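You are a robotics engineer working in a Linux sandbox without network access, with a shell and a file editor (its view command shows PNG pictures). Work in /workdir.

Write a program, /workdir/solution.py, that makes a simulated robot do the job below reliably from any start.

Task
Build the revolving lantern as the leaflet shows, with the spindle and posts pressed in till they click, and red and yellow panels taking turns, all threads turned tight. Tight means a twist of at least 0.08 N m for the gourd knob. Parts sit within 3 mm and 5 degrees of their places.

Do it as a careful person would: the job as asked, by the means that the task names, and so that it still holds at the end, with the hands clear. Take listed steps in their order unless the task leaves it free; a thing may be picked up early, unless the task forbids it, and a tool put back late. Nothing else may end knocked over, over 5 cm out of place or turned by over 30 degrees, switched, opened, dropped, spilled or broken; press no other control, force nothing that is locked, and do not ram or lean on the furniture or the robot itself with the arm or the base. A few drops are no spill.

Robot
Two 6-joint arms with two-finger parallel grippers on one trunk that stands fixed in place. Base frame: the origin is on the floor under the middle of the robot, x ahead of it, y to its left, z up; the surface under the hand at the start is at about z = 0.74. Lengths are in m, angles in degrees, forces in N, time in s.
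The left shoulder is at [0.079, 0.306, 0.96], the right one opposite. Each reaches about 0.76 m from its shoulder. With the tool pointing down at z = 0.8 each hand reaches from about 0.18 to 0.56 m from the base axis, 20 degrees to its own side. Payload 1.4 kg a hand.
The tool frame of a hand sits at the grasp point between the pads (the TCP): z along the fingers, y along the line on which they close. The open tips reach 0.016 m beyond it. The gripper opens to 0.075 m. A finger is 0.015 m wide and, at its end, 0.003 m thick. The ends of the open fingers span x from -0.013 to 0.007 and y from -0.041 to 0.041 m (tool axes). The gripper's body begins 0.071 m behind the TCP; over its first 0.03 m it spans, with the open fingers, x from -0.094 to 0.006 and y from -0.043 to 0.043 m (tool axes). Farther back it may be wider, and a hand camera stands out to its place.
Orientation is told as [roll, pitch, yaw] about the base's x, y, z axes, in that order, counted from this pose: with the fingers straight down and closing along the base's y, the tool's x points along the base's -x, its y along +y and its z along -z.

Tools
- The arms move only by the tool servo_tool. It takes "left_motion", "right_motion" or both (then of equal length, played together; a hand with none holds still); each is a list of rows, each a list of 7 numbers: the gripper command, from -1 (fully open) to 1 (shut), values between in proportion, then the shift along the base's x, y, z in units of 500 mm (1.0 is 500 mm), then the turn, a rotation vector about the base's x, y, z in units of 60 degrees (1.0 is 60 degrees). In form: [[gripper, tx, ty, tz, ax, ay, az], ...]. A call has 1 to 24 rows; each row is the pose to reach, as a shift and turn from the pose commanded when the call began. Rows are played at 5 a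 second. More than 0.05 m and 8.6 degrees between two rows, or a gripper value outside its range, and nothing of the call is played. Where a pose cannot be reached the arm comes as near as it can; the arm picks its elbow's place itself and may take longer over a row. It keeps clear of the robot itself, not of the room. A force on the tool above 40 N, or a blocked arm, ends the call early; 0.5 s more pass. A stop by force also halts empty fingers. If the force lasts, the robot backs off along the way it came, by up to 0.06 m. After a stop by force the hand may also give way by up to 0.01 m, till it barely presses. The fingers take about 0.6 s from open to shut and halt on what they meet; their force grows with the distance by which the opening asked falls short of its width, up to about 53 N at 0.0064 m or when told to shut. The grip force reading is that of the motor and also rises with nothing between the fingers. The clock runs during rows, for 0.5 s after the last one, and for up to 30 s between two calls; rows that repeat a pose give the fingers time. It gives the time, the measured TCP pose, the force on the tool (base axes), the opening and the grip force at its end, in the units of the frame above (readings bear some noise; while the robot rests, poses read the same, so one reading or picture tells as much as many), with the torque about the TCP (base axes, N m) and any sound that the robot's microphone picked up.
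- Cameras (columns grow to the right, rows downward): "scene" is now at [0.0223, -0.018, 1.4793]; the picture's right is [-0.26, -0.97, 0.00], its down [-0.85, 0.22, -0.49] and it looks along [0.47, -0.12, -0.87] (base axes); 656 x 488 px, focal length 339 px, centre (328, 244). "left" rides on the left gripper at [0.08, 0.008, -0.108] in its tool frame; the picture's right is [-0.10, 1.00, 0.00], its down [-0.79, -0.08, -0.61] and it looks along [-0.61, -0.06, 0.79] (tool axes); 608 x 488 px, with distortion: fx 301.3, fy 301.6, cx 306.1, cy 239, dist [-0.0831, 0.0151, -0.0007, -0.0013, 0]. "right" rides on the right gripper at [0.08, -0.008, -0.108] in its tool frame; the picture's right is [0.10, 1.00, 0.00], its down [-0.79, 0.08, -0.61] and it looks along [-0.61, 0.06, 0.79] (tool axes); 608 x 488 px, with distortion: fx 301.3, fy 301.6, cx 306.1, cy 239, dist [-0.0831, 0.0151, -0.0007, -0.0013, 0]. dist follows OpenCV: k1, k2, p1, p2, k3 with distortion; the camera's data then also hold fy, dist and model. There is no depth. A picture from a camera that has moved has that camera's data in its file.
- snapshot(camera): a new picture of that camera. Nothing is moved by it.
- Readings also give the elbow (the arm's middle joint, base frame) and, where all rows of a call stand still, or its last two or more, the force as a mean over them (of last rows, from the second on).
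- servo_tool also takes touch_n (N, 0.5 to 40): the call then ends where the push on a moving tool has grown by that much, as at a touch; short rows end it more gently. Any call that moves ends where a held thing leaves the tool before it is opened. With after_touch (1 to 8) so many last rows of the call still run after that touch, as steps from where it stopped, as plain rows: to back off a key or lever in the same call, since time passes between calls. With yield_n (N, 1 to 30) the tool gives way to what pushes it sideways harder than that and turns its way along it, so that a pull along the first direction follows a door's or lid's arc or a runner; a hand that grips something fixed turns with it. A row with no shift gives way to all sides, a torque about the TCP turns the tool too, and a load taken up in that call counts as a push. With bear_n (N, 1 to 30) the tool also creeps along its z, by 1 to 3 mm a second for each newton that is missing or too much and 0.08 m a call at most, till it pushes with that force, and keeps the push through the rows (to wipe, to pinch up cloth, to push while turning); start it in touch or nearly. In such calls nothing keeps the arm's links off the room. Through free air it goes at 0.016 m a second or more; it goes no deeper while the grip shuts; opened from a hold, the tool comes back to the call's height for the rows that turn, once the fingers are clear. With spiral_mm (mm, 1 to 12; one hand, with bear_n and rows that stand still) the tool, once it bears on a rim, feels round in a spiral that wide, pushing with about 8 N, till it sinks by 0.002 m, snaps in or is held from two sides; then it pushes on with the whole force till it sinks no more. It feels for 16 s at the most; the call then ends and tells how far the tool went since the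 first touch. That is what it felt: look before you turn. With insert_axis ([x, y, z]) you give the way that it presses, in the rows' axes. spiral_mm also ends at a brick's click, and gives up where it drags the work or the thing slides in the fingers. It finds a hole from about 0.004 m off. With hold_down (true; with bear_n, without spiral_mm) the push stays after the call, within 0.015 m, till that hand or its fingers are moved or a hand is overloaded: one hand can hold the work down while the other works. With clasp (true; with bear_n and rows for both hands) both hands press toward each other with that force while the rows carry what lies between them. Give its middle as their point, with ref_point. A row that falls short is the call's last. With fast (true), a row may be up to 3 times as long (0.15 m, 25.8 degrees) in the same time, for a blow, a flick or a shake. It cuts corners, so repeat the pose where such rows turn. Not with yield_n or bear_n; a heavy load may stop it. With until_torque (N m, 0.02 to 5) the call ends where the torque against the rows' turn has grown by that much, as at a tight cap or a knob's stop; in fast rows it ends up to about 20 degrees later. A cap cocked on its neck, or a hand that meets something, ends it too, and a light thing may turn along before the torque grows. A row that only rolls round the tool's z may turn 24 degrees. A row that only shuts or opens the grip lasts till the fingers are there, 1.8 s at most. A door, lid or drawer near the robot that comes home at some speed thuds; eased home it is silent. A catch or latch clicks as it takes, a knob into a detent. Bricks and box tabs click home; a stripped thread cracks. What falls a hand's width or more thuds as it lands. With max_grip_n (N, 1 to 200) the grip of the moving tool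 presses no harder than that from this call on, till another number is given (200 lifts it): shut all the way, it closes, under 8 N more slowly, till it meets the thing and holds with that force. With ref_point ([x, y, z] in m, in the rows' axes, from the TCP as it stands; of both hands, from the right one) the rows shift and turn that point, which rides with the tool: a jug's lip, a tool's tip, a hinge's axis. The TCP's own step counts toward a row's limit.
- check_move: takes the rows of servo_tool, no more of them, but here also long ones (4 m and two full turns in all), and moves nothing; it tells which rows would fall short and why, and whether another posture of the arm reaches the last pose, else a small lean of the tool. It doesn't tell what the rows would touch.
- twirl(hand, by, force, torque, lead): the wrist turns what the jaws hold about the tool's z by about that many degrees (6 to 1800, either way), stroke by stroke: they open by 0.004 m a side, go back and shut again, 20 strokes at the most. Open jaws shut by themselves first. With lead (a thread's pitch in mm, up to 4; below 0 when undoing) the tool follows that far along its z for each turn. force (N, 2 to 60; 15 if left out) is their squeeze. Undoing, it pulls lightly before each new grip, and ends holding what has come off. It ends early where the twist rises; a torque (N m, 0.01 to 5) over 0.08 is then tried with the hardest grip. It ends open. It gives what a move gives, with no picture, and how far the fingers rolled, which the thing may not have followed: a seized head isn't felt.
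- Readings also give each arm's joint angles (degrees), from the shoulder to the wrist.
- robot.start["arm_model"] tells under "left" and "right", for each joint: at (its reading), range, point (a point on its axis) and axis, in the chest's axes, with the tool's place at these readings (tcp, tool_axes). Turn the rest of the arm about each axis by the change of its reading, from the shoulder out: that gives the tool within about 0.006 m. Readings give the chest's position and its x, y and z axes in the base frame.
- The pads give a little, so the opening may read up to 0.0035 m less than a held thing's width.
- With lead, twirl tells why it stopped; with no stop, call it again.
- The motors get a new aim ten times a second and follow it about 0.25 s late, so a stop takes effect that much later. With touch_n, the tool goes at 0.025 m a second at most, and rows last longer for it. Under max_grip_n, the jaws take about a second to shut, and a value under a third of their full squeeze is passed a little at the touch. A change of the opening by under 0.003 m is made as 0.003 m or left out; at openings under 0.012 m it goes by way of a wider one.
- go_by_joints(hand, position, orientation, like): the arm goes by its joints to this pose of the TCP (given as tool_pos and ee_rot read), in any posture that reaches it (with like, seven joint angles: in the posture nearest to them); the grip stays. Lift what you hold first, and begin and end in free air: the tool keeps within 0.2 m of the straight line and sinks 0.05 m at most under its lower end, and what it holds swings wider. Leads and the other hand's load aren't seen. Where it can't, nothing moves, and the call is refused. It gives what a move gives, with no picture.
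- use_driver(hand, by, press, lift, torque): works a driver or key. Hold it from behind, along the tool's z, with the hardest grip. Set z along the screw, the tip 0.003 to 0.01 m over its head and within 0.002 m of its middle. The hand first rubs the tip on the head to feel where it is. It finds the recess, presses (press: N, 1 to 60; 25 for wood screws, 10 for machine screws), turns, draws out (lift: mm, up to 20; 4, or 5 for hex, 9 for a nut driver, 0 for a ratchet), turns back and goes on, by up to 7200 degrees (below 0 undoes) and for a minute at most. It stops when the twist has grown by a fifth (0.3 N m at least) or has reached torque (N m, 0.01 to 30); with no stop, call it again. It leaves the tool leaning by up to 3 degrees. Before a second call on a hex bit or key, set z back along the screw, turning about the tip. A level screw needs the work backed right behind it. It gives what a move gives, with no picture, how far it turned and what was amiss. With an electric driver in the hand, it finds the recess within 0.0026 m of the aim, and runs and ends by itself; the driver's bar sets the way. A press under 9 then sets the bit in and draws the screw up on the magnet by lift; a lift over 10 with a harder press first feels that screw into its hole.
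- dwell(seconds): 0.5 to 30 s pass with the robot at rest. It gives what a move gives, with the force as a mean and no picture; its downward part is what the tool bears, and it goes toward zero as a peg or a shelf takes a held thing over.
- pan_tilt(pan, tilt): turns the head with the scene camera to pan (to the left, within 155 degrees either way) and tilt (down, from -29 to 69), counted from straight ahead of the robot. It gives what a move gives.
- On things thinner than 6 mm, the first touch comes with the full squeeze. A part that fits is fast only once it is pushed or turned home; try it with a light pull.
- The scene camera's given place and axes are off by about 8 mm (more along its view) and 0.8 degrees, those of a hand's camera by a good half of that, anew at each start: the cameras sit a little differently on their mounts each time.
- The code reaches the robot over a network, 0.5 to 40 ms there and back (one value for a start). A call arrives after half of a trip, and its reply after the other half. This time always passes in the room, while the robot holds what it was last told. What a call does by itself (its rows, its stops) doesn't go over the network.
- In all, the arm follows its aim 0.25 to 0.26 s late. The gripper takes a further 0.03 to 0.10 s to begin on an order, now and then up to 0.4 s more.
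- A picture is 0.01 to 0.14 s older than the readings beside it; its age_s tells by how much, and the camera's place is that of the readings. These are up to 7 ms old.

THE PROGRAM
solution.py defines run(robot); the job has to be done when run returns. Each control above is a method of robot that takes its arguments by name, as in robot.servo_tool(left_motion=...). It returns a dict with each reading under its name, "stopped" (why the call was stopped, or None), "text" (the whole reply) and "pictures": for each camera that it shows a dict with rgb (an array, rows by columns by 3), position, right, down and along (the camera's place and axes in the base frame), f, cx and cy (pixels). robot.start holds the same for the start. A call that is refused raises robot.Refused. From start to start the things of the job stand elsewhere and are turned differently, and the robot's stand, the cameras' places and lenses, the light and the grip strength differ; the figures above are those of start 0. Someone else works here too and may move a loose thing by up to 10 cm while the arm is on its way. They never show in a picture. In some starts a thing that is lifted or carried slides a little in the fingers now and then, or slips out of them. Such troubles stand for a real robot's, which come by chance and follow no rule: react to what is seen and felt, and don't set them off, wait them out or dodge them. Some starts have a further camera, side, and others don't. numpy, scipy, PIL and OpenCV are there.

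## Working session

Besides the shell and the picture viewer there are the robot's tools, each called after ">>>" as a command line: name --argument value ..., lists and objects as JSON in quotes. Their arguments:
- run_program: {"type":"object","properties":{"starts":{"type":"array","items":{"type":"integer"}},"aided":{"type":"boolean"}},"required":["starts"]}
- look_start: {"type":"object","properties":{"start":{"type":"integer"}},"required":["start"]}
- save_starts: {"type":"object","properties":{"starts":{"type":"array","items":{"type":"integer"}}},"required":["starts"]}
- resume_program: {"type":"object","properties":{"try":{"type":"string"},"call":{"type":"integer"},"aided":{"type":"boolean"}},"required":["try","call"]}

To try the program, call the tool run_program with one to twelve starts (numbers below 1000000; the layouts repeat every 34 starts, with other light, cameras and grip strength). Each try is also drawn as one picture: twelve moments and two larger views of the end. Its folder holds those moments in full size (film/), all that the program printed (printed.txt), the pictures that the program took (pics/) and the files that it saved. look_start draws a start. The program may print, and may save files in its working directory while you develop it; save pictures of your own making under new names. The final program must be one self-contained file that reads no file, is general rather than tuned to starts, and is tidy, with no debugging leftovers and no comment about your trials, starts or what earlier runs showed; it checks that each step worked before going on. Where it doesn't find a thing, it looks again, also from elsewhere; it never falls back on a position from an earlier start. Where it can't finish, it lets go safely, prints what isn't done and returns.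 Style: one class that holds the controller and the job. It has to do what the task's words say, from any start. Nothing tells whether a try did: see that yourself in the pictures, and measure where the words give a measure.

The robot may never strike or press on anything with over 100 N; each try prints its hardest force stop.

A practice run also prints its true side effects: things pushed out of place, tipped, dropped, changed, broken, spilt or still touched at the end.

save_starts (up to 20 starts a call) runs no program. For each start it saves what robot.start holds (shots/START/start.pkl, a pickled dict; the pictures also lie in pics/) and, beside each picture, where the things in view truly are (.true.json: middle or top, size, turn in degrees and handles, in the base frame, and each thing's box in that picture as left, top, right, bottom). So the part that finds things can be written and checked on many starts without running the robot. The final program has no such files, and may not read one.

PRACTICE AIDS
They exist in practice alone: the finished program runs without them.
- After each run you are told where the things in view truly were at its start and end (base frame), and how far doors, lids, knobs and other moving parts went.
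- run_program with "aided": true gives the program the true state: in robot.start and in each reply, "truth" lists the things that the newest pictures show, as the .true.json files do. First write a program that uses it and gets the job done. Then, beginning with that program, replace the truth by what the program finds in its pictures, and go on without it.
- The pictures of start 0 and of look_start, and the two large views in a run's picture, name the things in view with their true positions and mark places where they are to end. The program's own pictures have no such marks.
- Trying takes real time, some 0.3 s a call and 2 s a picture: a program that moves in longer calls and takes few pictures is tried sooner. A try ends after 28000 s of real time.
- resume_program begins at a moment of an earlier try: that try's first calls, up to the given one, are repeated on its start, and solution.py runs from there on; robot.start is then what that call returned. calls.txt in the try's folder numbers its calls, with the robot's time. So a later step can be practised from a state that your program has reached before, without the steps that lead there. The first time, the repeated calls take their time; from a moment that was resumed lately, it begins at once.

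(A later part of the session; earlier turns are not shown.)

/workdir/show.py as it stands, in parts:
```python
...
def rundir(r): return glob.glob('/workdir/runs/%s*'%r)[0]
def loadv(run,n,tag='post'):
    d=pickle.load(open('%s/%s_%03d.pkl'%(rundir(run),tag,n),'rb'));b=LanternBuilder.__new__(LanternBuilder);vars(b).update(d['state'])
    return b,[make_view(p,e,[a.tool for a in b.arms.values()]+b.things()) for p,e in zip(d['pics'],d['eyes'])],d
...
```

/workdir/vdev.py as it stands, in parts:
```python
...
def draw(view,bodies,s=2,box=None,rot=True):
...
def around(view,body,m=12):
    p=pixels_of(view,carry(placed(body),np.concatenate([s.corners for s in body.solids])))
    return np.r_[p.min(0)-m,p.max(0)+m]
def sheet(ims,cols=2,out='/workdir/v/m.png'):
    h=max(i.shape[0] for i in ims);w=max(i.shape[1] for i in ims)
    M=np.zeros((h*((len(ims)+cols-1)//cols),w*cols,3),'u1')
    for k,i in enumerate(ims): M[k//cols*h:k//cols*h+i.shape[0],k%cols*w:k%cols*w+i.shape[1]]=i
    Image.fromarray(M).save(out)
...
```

```bash
cd /workdir; tail -n +24 runs/022*/log.txt | grep -v "1rows g46\|^LOOK\|^$" | sed -E 's/d\[[^]]*\] //; s/\{.fast.: True[^}]*\}//' | cut -c1-200
```

```text
  #493 t507.5  r 4rows g0 r[-0.2  0.  -0. ] -> [307.9 -74.7 960.6] F[1.4, 2.1, 2.5] M[-0.11, 0.0, -0.03] w26.4  
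rel knob [-0.9  -0.14  7.01  0.09 -0.13 -0.12] seen 0.78
rel knob [-0.54 -0.03  7.44  0.11 -0.13 -0.2 ] seen 0.62
  #496 t509.2  r 1rows g0 r[0. 0. 0.] -> [307.8 -74.6 960.6] F[0.7, 0.3, 2.3] M[-0.06, 0.06, -0.02] w26.8 {'max_grip_n': 10} 
  #497 t514.4  r 15rows g0 r[  6.9   1.1 123.6] -> [306.3 -73.5 962.1] F[0.3, 0.7, 2.4] M[0.0, -0.16, 0.04] w26.8  
lag [ 0.97  0.16 -1.15 -0.14 -0.47 -0.43] grip 12.4
  #499 t518.2  r 12rows g46 r[  -6.8   -1.  -123.5] -> [309.  -73.6 960.5] F[2.8, 2.7, 0.9] M[-0.03, 0.03, 0.01] w46.0  
  #500 t520.3  r 1rows g0 r[0. 0. 0.] -> [307.3 -75.  960.5] F[-1.6, 0.7, 0.5] M[-0.01, -0.03, -0.02] w27.2 {'max_grip_n': 10} 
  #501 t525.9  r 15rows g0 r[  6.8   1.  123.5] -> [305.3 -72.9 961.4] F[0.9, 1.3, 1.0] M[0.02, -0.12, 0.07] w27.2  
lag [ 1.96 -0.44 -1.1  -0.07 -0.35 -0.82] grip 12.2
  #503 t529.7  r 12rows g46 r[  -6.8   -1.  -123.5] -> [310.1 -73.3 961.4] F[0.1, 0.6, 0.1] M[0.0, -0.01, 0.0] w46.0  
  #504 t531.8  r 1rows g0 r[0. 0. 0.] -> [308.3 -75.  961.1] F[-0.3, -1.3, 0.0] M[-0.06, -0.02, 0.0] w27.2 {'max_grip_n': 10} 
  #505 t537.0  r 15rows g0 r[  6.8   1.  123.5] -> [305.5 -72.4 961.4] F[-3.3, -2.8, -0.7] M[0.12, -0.07, 0.04] w27.2  
lag [ 1.75 -0.93 -1.76 -0.31 -0.2  -0.32] grip 13.8
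  #507 t540.8  r 12rows g46 r[  -6.8   -1.  -123.5] -> [308.7 -73.6 958.9] F[1.0, 0.4, 0.1] M[0.02, 0.01, 0.04] w46.0  
rel knob [-0.29 -0.1   5.37  0.   -0.06  0.  ] seen 0.55
tool [ -2.13  -1.05  26.24   0.3    0.08 -59.75] base [311.28 -52.64 740.18  -0.1    0.02  42.28]
  #510 t543.2  r 1rows g0 r[0. 0. 0.] -> [308.2 -75.1 959. ] F[0.0, 1.2, -0.5] M[-0.09, -0.04, -0.03] w27.6 {'max_grip_n': 10} 
  #511 t547.9  r 15rows g0 r[  6.8   1.  123.5] -> [306.4 -73.5 960. ] F[2.2, 2.5, 2.0] M[-0.1, 0.02, 0.04] w27.6  
lag [ 0.93 -0.03 -1.13 -0.09 -0.24 -0.42] grip 10.7
  #513 t551.7  r 12rows g46 r[  -7.    -1.  -125.5] -> [309.2 -73.9 959.5] F[0.1, 0.3, 0.1] M[0.0, -0.03, 0.01] w45.6  
  #514 t553.7  r 1rows g0 r[0. 0. 0.] -> [308.1 -74.7 960.6] F[-0.2, -0.3, -0.4] M[0.01, 0.0, -0.03] w27.2 {'max_grip_n': 10} 
  #515 t558.0  r 15rows g0 r[  7.    1.  125.5] -> [305.9 -73.2 961.5] F[0.7, 0.2, 2.3] M[-0.05, -0.08, 0.07] w27.2  
lag [ 1.42 -0.33 -3.28 -0.17 -0.36 -0.52] grip 11.5
  #517 t561.6  r 12rows g46 r[  -7.    -1.  -125.5] -> [308.6 -74.3 958.6] F[0.9, 0.9, -0.1] M[-0.02, 0.0, 0.02] w46.4  
  #518 t563.6  r 1rows g0 r[0. 0. 0.] -> [307.9 -74.7 958.7] F[0.2, 0.1, -0.7] M[-0.02, 0.01, -0.01] w27.2 {'max_grip_n': 10} 
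  #519 t568.0  r 15rows g0 r[  7.    1.  125.5] -> [305.7 -73.7 958.6] F[1.3, 0.2, 3.2] M[0.04, -0.01, 0.06] w27.2  
lag [ 1.61  0.17 -1.03  0.08 -0.5  -0.52] grip 9.4
  #521 t571.9  r 12rows g46 r[  -7.    -1.  -125.5] -> [308.6 -74.5 957.5] F[0.8, 0.2, 0.1] M[0.01, 0.0, 0.01] w46.0  
rel knob [-0.49 -0.04  3.66 -0.02 -0.1  -0.  ] seen 0.55
tool [ -1.47  -0.19  24.9    0.3    0.21 -61.99] base [311.33 -52.66 740.18  -0.09   0.02  42.2 ]
  #524 t574.4  r 1rows g0 r[0. 0. 0.] -> [308.2 -75.3 957.7] F[-1.1, -0.9, -0.1] M[0.01, -0.02, 0.04] w27.2 {'max_grip_n': 10} 
  #525 t579.1  r 15rows g0 r[  7.    1.  125.5] -> [306.6 -73.5 958.4] F[2.6, 2.1, 3.7] M[-0.05, 0.05, 0.02] w27.2  
lag [ 0.72 -0.13 -1.25 -0.48 -0.31 -0.32] grip 10.9
  #527 t583.0  r 12rows g46 r[  -7.    -0.9 -125.5] -> [308.9 -74.  957. ] F[1.0, 0.7, 1.0] M[-0.02, -0.01, -0.01] w46.0  
  #528 t585.1  r 1rows g0 r[0. 0. 0.] -> [307.8 -74.5 957.2] F[-0.1, -0.2, -0.3] M[0.01, -0.01, 0.0] w27.2 {'max_grip_n': 10} 
  #529 t590.2  r 15rows g0 r[  7.    0.9 125.5] -> [306.  -73.8 957.4] F[0.7, -0.1, 2.0] M[0.04, -0.09, 0.07] w27.2  
lag [ 1.31  0.17 -0.9   0.13 -0.26 -0.32] grip 10.4
  #531 t594.1  r 12rows g46 r[  -7.    -0.9 -125.5] -> [309.3 -74.7 957. ] F[1.2, 0.4, -0.4] M[0.0, 0.0, 0.02] w46.0  
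  #532 t596.0  r 1rows g0 r[0. 0. 0.] -> [308.2 -75.  957.2] F[0.3, 0.6, -0.3] M[-0.02, -0.02, 0.04] w27.2 {'max_grip_n': 10} 
  #533 t599.5  r 15rows g0 r[  7.    0.9 125.5] -> [305.8 -73.1 957.7] F[-0.2, -0.3, 1.7] M[0.1, -0.1, 0.02] w27.2  
lag [ 1.5  -0.53 -1.86 -0.14 -0.43 -0.52] grip 11.9
  #535 t603.3  r 12rows g46 r[  -7.    -0.9 -125.5] -> [308.2 -74.2 956.2] F[-0.2, 0.4, -0.2] M[0.0, 0.0, -0.03] w46.4  
rel knob [-0.68  0.13  2.04 -0.01 -0.13  0.  ] seen 0.63
tool [ -1.27  -0.34  23.33   0.29  -0.06 -61.96] base [311.34 -52.31 740.18  -0.09   0.02  42.36]
  #538 t606.1  r 1rows g0 r[0. 0. 0.] -> [308.2 -74.8 956.1] F[0.2, 1.1, 0.3] M[-0.02, -0.03, -0.05] w27.2 {'max_grip_n': 10} 
  #539 t608.2  r 15rows g0 r[  7.    0.9 125.5] -> [308.2 -76.2 957.3] F[-2.8, -2.2, -0.5] M[0.03, 0.03, -0.03] w27.2  {'stopped': 'stopped in row 4 (right hand): the torque grew by the amount asked; 
lag [0. 0. 0. 0. 0. 0.] grip 10.0
  #540 t609.3  r 3rows g0 r[0. 0. 0.] -> [308.3 -75.7 957.4] F[-0.9, 0.0, 0.4] M[-0.03, -0.04, -0.04] w27.6  
  #542 t611.7  r 4rows g46 r[ 3.4  1.  50.8] -> [308.7 -73.8 955.4] F[0.2, 0.1, -0.3] M[0.0, -0.03, 0.03] w45.6  
rel knob [-0.83  0.12  1.9   0.01 -0.16  0.  ] seen 0.58
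tool [ -2.77  -1.72  22.62   0.39  -0.32 -60.25] base [311.34 -53.34 740.19  -0.09   0.02  42.67]
  #545 t614.3  r 1rows g0 r[0. 0. 0.] -> [307.8 -74.4 955.3] F[0.9, 1.5, 0.5] M[0.0, -0.02, 0.02] w27.2 {'max_grip_n': 10} 
  #546 t615.2  r 15rows g0 r[  6.9   0.9 123.5] -> [307.8 -75.3 956. ] F[1.2, 0.4, -0.2] M[-0.03, 0.01, -0.07] w27.6  {'stopped': 'stopped in row 3 (right hand): the torque grew by the amount asked; t
lag [0. 0. 0. 0. 0. 0.] grip 8.7
  #547 t616.4  r 3rows g0 r[0. 0. 0.] -> [307.7 -75.4 955.9] F[0.6, -0.3, 0.2] M[0.01, 0.02, -0.04] w27.6  
  #549 t618.2  r 2rows g46 r[0.8 0.2 6.6] -> [307.1 -75.4 955. ] F[-0.1, 0.7, -0.3] M[-0.01, -0.04, 0.04] w45.6  
rel knob [-0.85  0.29  1.97  0.02 -0.17  0.  ] seen 0.63
tool [ -0.41  -0.84  22.15   0.07  -0.64 -62.28] base [311.16 -52.77 740.19  -0.09   0.01  42.69]
  #552 t620.6  r 1rows g0 r[0. 0. 0.] -> [306.7 -75.3 955.7] F[-0.5, -0.2, -0.2] M[0.0, 0.02, 0.03] w27.2 {'max_grip_n': 10} 
  #553 t621.5  r 15rows g0 r[  6.9   0.9 125.5] -> [306.4 -74.8 956.7] F[0.6, 1.2, 0.1] M[0.03, 0.04, -0.07] w27.6  {'stopped': 'stopped in row 2 (right hand): the torque grew by the amount asked; the
lag [0. 0. 0. 0. 0. 0.] grip 8.3
  #554 t622.6  r 3rows g0 r[0. 0. 0.] -> [306.4 -74.9 956.6] F[-0.4, 0.1, 0.0] M[0.0, 0.02, -0.03] w27.6  
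  #556 t624.5  r 2rows g46 r[ 0.2 -0.1  5.8] -> [307.6 -75.4 954. ] F[-0.4, 0.0, 0.1] M[0.04, 0.0, -0.01] w45.6  
rel knob [-0.96  0.35  2.12  0.03 -0.19  0.  ] seen 0.54
tool [ -0.82  -0.49  21.24   0.17  -0.3  -62.12] base [311.21 -52.75 740.18  -0.09   0.01  42.65]
  #559 t626.9  r 1rows g0 r[0. 0. 0.] -> [308.3 -76.2 954.4] F[-0.4, -0.2, -0.5] M[0.01, -0.03, -0.03] w27.2 {'max_grip_n': 10} 
  #560 t627.8  r 15rows g0 r[  6.8   0.8 125.5] -> [307.1 -75.4 955.1] F[0.6, -0.1, 0.3] M[-0.05, 0.05, -0.06] w27.6  {'stopped': 'stopped in row 2 (right hand): the torque grew by the amount asked; t
lag [0. 0. 0. 0. 0. 0.] grip 9.1
  #561 t628.9  r 3rows g0 r[0. 0. 0.] -> [307.  -75.5 955. ] F[0.7, 0.4, -0.1] M[-0.01, 0.04, -0.03] w27.6  
  #563 t630.8  r 2rows g46 r[0.4 0.  5.8] -> [308.6 -75.5 955. ] F[-2.3, -1.9, -1.6] M[0.02, -0.02, -0.02] w45.6  
rel knob [-1.    0.39  2.19  0.03 -0.2   0.01] seen 0.62
tool [ -1.58  -0.06  22.2    0.34  -0.1  -62.14] base [311.25 -52.91 740.19  -0.09   0.    42.68]
  #566 t633.3  r 1rows g0 r[0. 0. 0.] -> [309.1 -75.8 956.5] F[0.2, -0.2, -0.3] M[0.0, 0.01, -0.01] w27.2 {'max_grip_n': 10} 
  #567 t634.2  r 15rows g0 r[  6.8   0.9 125.5] -> [308.6 -75.8 956.7] F[-0.5, 1.1, -0.2] M[-0.01, 0.01, -0.03] w27.6  {'stopped': 'stopped in row 2 (right hand): the torque grew by the amount asked; 
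lag [0. 0. 0. 0. 0. 0.] grip 8.8
  #568 t635.4  r 3rows g0 r[0. 0. 0.] -> [308.2 -75.8 956.7] F[-0.6, -0.6, -0.2] M[-0.02, 0.06, 0.02] w27.2  
  #570 t637.2  r 2rows g46 r[0.2 0.1 5.6] -> [308.4 -74.9 955.7] F[-0.4, 0.0, 0.0] M[0.04, -0.03, -0.02] w46.4  
rel knob [-1.04  0.47  2.22  0.03 -0.21  0.01] seen 0.59
tool [ -1.73  -0.41  22.75   0.22   0.1  -62.61] base [311.24 -52.66 740.19  -0.09   0.    42.74]
  #573 t639.8  r 1rows g0 r[0. 0. 0.] -> [307.8 -75.7 956.4] F[0.4, 1.0, -0.2] M[0.03, -0.03, -0.02] w27.2 {'max_grip_n': 10} 
  #574 t640.7  r 15rows g0 r[  6.7   0.9 125.6] -> [306.6 -74.8 956.5] F[0.2, 0.6, -0.4] M[-0.02, 0.03, -0.03] w27.2  {'stopped': 'stopped in row 2 (right hand): the torque grew by the amount asked; t
lag [0. 0. 0. 0. 0. 0.] grip 9.4
  #575 t641.8  r 3rows g0 r[0. 0. 0.] -> [306.6 -74.8 956.4] F[0.5, 0.4, 0.5] M[0.02, 0.02, -0.04] w27.2  
  #577 t643.6  r 2rows g46 r[ 0.4 -0.3  6.4] -> [307.4 -75.2 955. ] F[-1.2, -0.2, -0.5] M[0.01, -0.03, -0.02] w46.4  
rel knob [-1.08  0.47  2.32  0.05 -0.24  0.01] seen 0.57
tool [ -1.05  -0.94  22.25   0.12  -0.11 -60.11] base [311.2  -52.91 740.18  -0.09   0.    42.74]
=== MARK rundown call 579 t 643.6
  #580 t645.8  r 6rows g46 r[ -2.2  -0.3 -41.9] -> [307.6 -75.  958.5] F[-1.5, 0.0, -0.4] M[0.02, -0.02, 0.02] w46.4  
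  #582 t647.9  r 1rows g0 r[0. 0. 0.] -> [308.  -76.7 958.4] F[0.8, -2.2, -0.4] M[-0.01, 0.02, 0.02] w26.4 {'max_grip_n': 40} 
  #583 t648.8  r 2rows g0 r[0. 0. 0.] -> [308.3 -77.2 958.6] F[-0.5, -0.1, 0.4] M[-0.01, -0.04, 0.02] w26.4  
wound 0.0 turned [0.14 0.03 0.26] -69.73
  #584 t649.7  r 2rows g0 r[-0.  -0.  -0.7] -> [308.4 -77.5 958.6] F[0.4, -0.2, 0.0] M[-0.01, 0.03, 0.05] w26.4  
wound 0.7 turned [ 0.14  0.03 -0.04] -69.5
  #585 t650.6  r 2rows g0 r[-0.  -0.  -0.7] -> [308.  -77.6 958.6] F[0.2, -1.0, -0.4] M[-0.02, 0.01, 0.04] w26.4  
wound 1.4 turned [ 0.14  0.03 -0.64] -68.89
  #586 t651.5  r 2rows g0 r[-0.  -0.  -0.7] -> [308.5 -77.4 958.6] F[-0.7, -0.4, 0.9] M[0.01, 0.03, 0.13] w26.4  
wound 2.0999999999999996 turned [ 0.05 -0.02 -1.04] -68.51
  #587 t652.4  r 2rows g0 r[-0.  -0.  -0.7] -> [308.5 -77.5 958.6] F[0.4, -1.2, -0.3] M[-0.08, 0.11, 0.18] w26.4  
wound 2.8 turned [ 0.05 -0.02 -1.34] -68.24
  #588 t653.4  r 2rows g0 r[-0.  -0.  -0.7] -> [308.5 -77.5 958.6] F[-0.2, 0.0, -0.3] M[-0.03, 0.09, 0.17] w26.4  
wound 3.5 turned [ 0.1  -0.11 -1.84] -67.75
  #589 t654.3  r 2rows g0 r[-0.  -0.  -0.7] -> [308.5 -77.5 958.7] F[-0.4, -0.4, -0.2] M[-0.06, 0.08, 0.16] w26.4  
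wound 4.199999999999999 turned [ 0.1  -0.11 -2.44] -67.19
  #590 t655.2  r 2rows g0 r[-0.  -0.  -0.7] -> [308.5 -77.4 958.7] F[-1.2, -0.1, -0.4] M[-0.08, 0.06, 0.19] w26.4  
wound 4.8999999999999995 turned [ 0.14 -0.2  -3.25] -66.4
  #591 t656.1  r 2rows g0 r[-0.  -0.  -0.7] -> [308.4 -77.2 958.6] F[0.5, -0.4, -0.3] M[-0.07, 0.1, 0.18] w26.4  
wound 5.6 turned [ 0.14 -0.2  -3.65] -66.0
  #592 t657.0  r 2rows g0 r[-0.  -0.  -0.7] -> [308.5 -77.1 958.6] F[0.1, 0.5, 0.9] M[-0.05, 0.05, 0.26] w26.4  
wound 6.3 turned [-0.09 -0.2  -4.64] -64.99
  #593 t658.0  r 2rows g0 r[-0.  -0.  -0.7] -> [308.4 -77.1 958.7] F[-1.5, -1.8, 0.4] M[0.02, -0.08, 0.26] w26.4  
wound 7.0 turned [-0.26 -0.06 -5.04] -64.61
  #594 t658.9  r 2rows g0 r[-0.  -0.  -0.7] -> [308.3 -76.9 958.8] F[-0.6, -1.4, 0.0] M[0.0, 0.07, 0.27] w26.4  
wound 7.699999999999999 turned [-0.26 -0.06 -5.54] -64.11
  #595 t659.6  r 1rows g0 r[0.4 0.  7.7] -> [308.1 -76.1 958.3] F[0.2, 1.1, 2.1] M[-0.06, 0.02, -0.16] w26.4  
rel knob [-0.44  0.38  1.53  0.08 -0.12  0.01] seen 0.62
tool [  -0.64    0.79   24.58   -0.16   -0.16 -103.04] base [311.37 -53.01 740.19  -0.09  -0.    42.79]
```

```bash
cd /workdir && ls runs/022*/ | grep post | tail -3; python - <<'E'
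from show import *
ims=[]
import re
ns=sorted(int(re.findall(r'post_(\d+)',f)[0]) for f in glob.glob(rundir('022')+'/post_*'))
print(ns)
for n in (ns[5],ns[7],ns[-1]):
    b,vs,d=loadv('022',n)
    for v in vs[::-1]:
        ims.append(draw(v,[],6 if v is vs[1] else 3,around(v,b.kit['knob'],22 if v is vs[1] else 30)))
ims+=[draw(v,v.bodies,6 if v is vs[1] else 3,around(v,b.kit['knob'],22 if v is vs[1] else 30)) for v in vs[::-1]]
sheet(ims[::2]+ims[1::2],4)
E
```

```text
post_572.pkl
post_579.pkl
post_598.pkl
[473, 477, 485, 488, 495, 509, 523, 537, 544, 551, 558, 565, 572, 579, 598]
```

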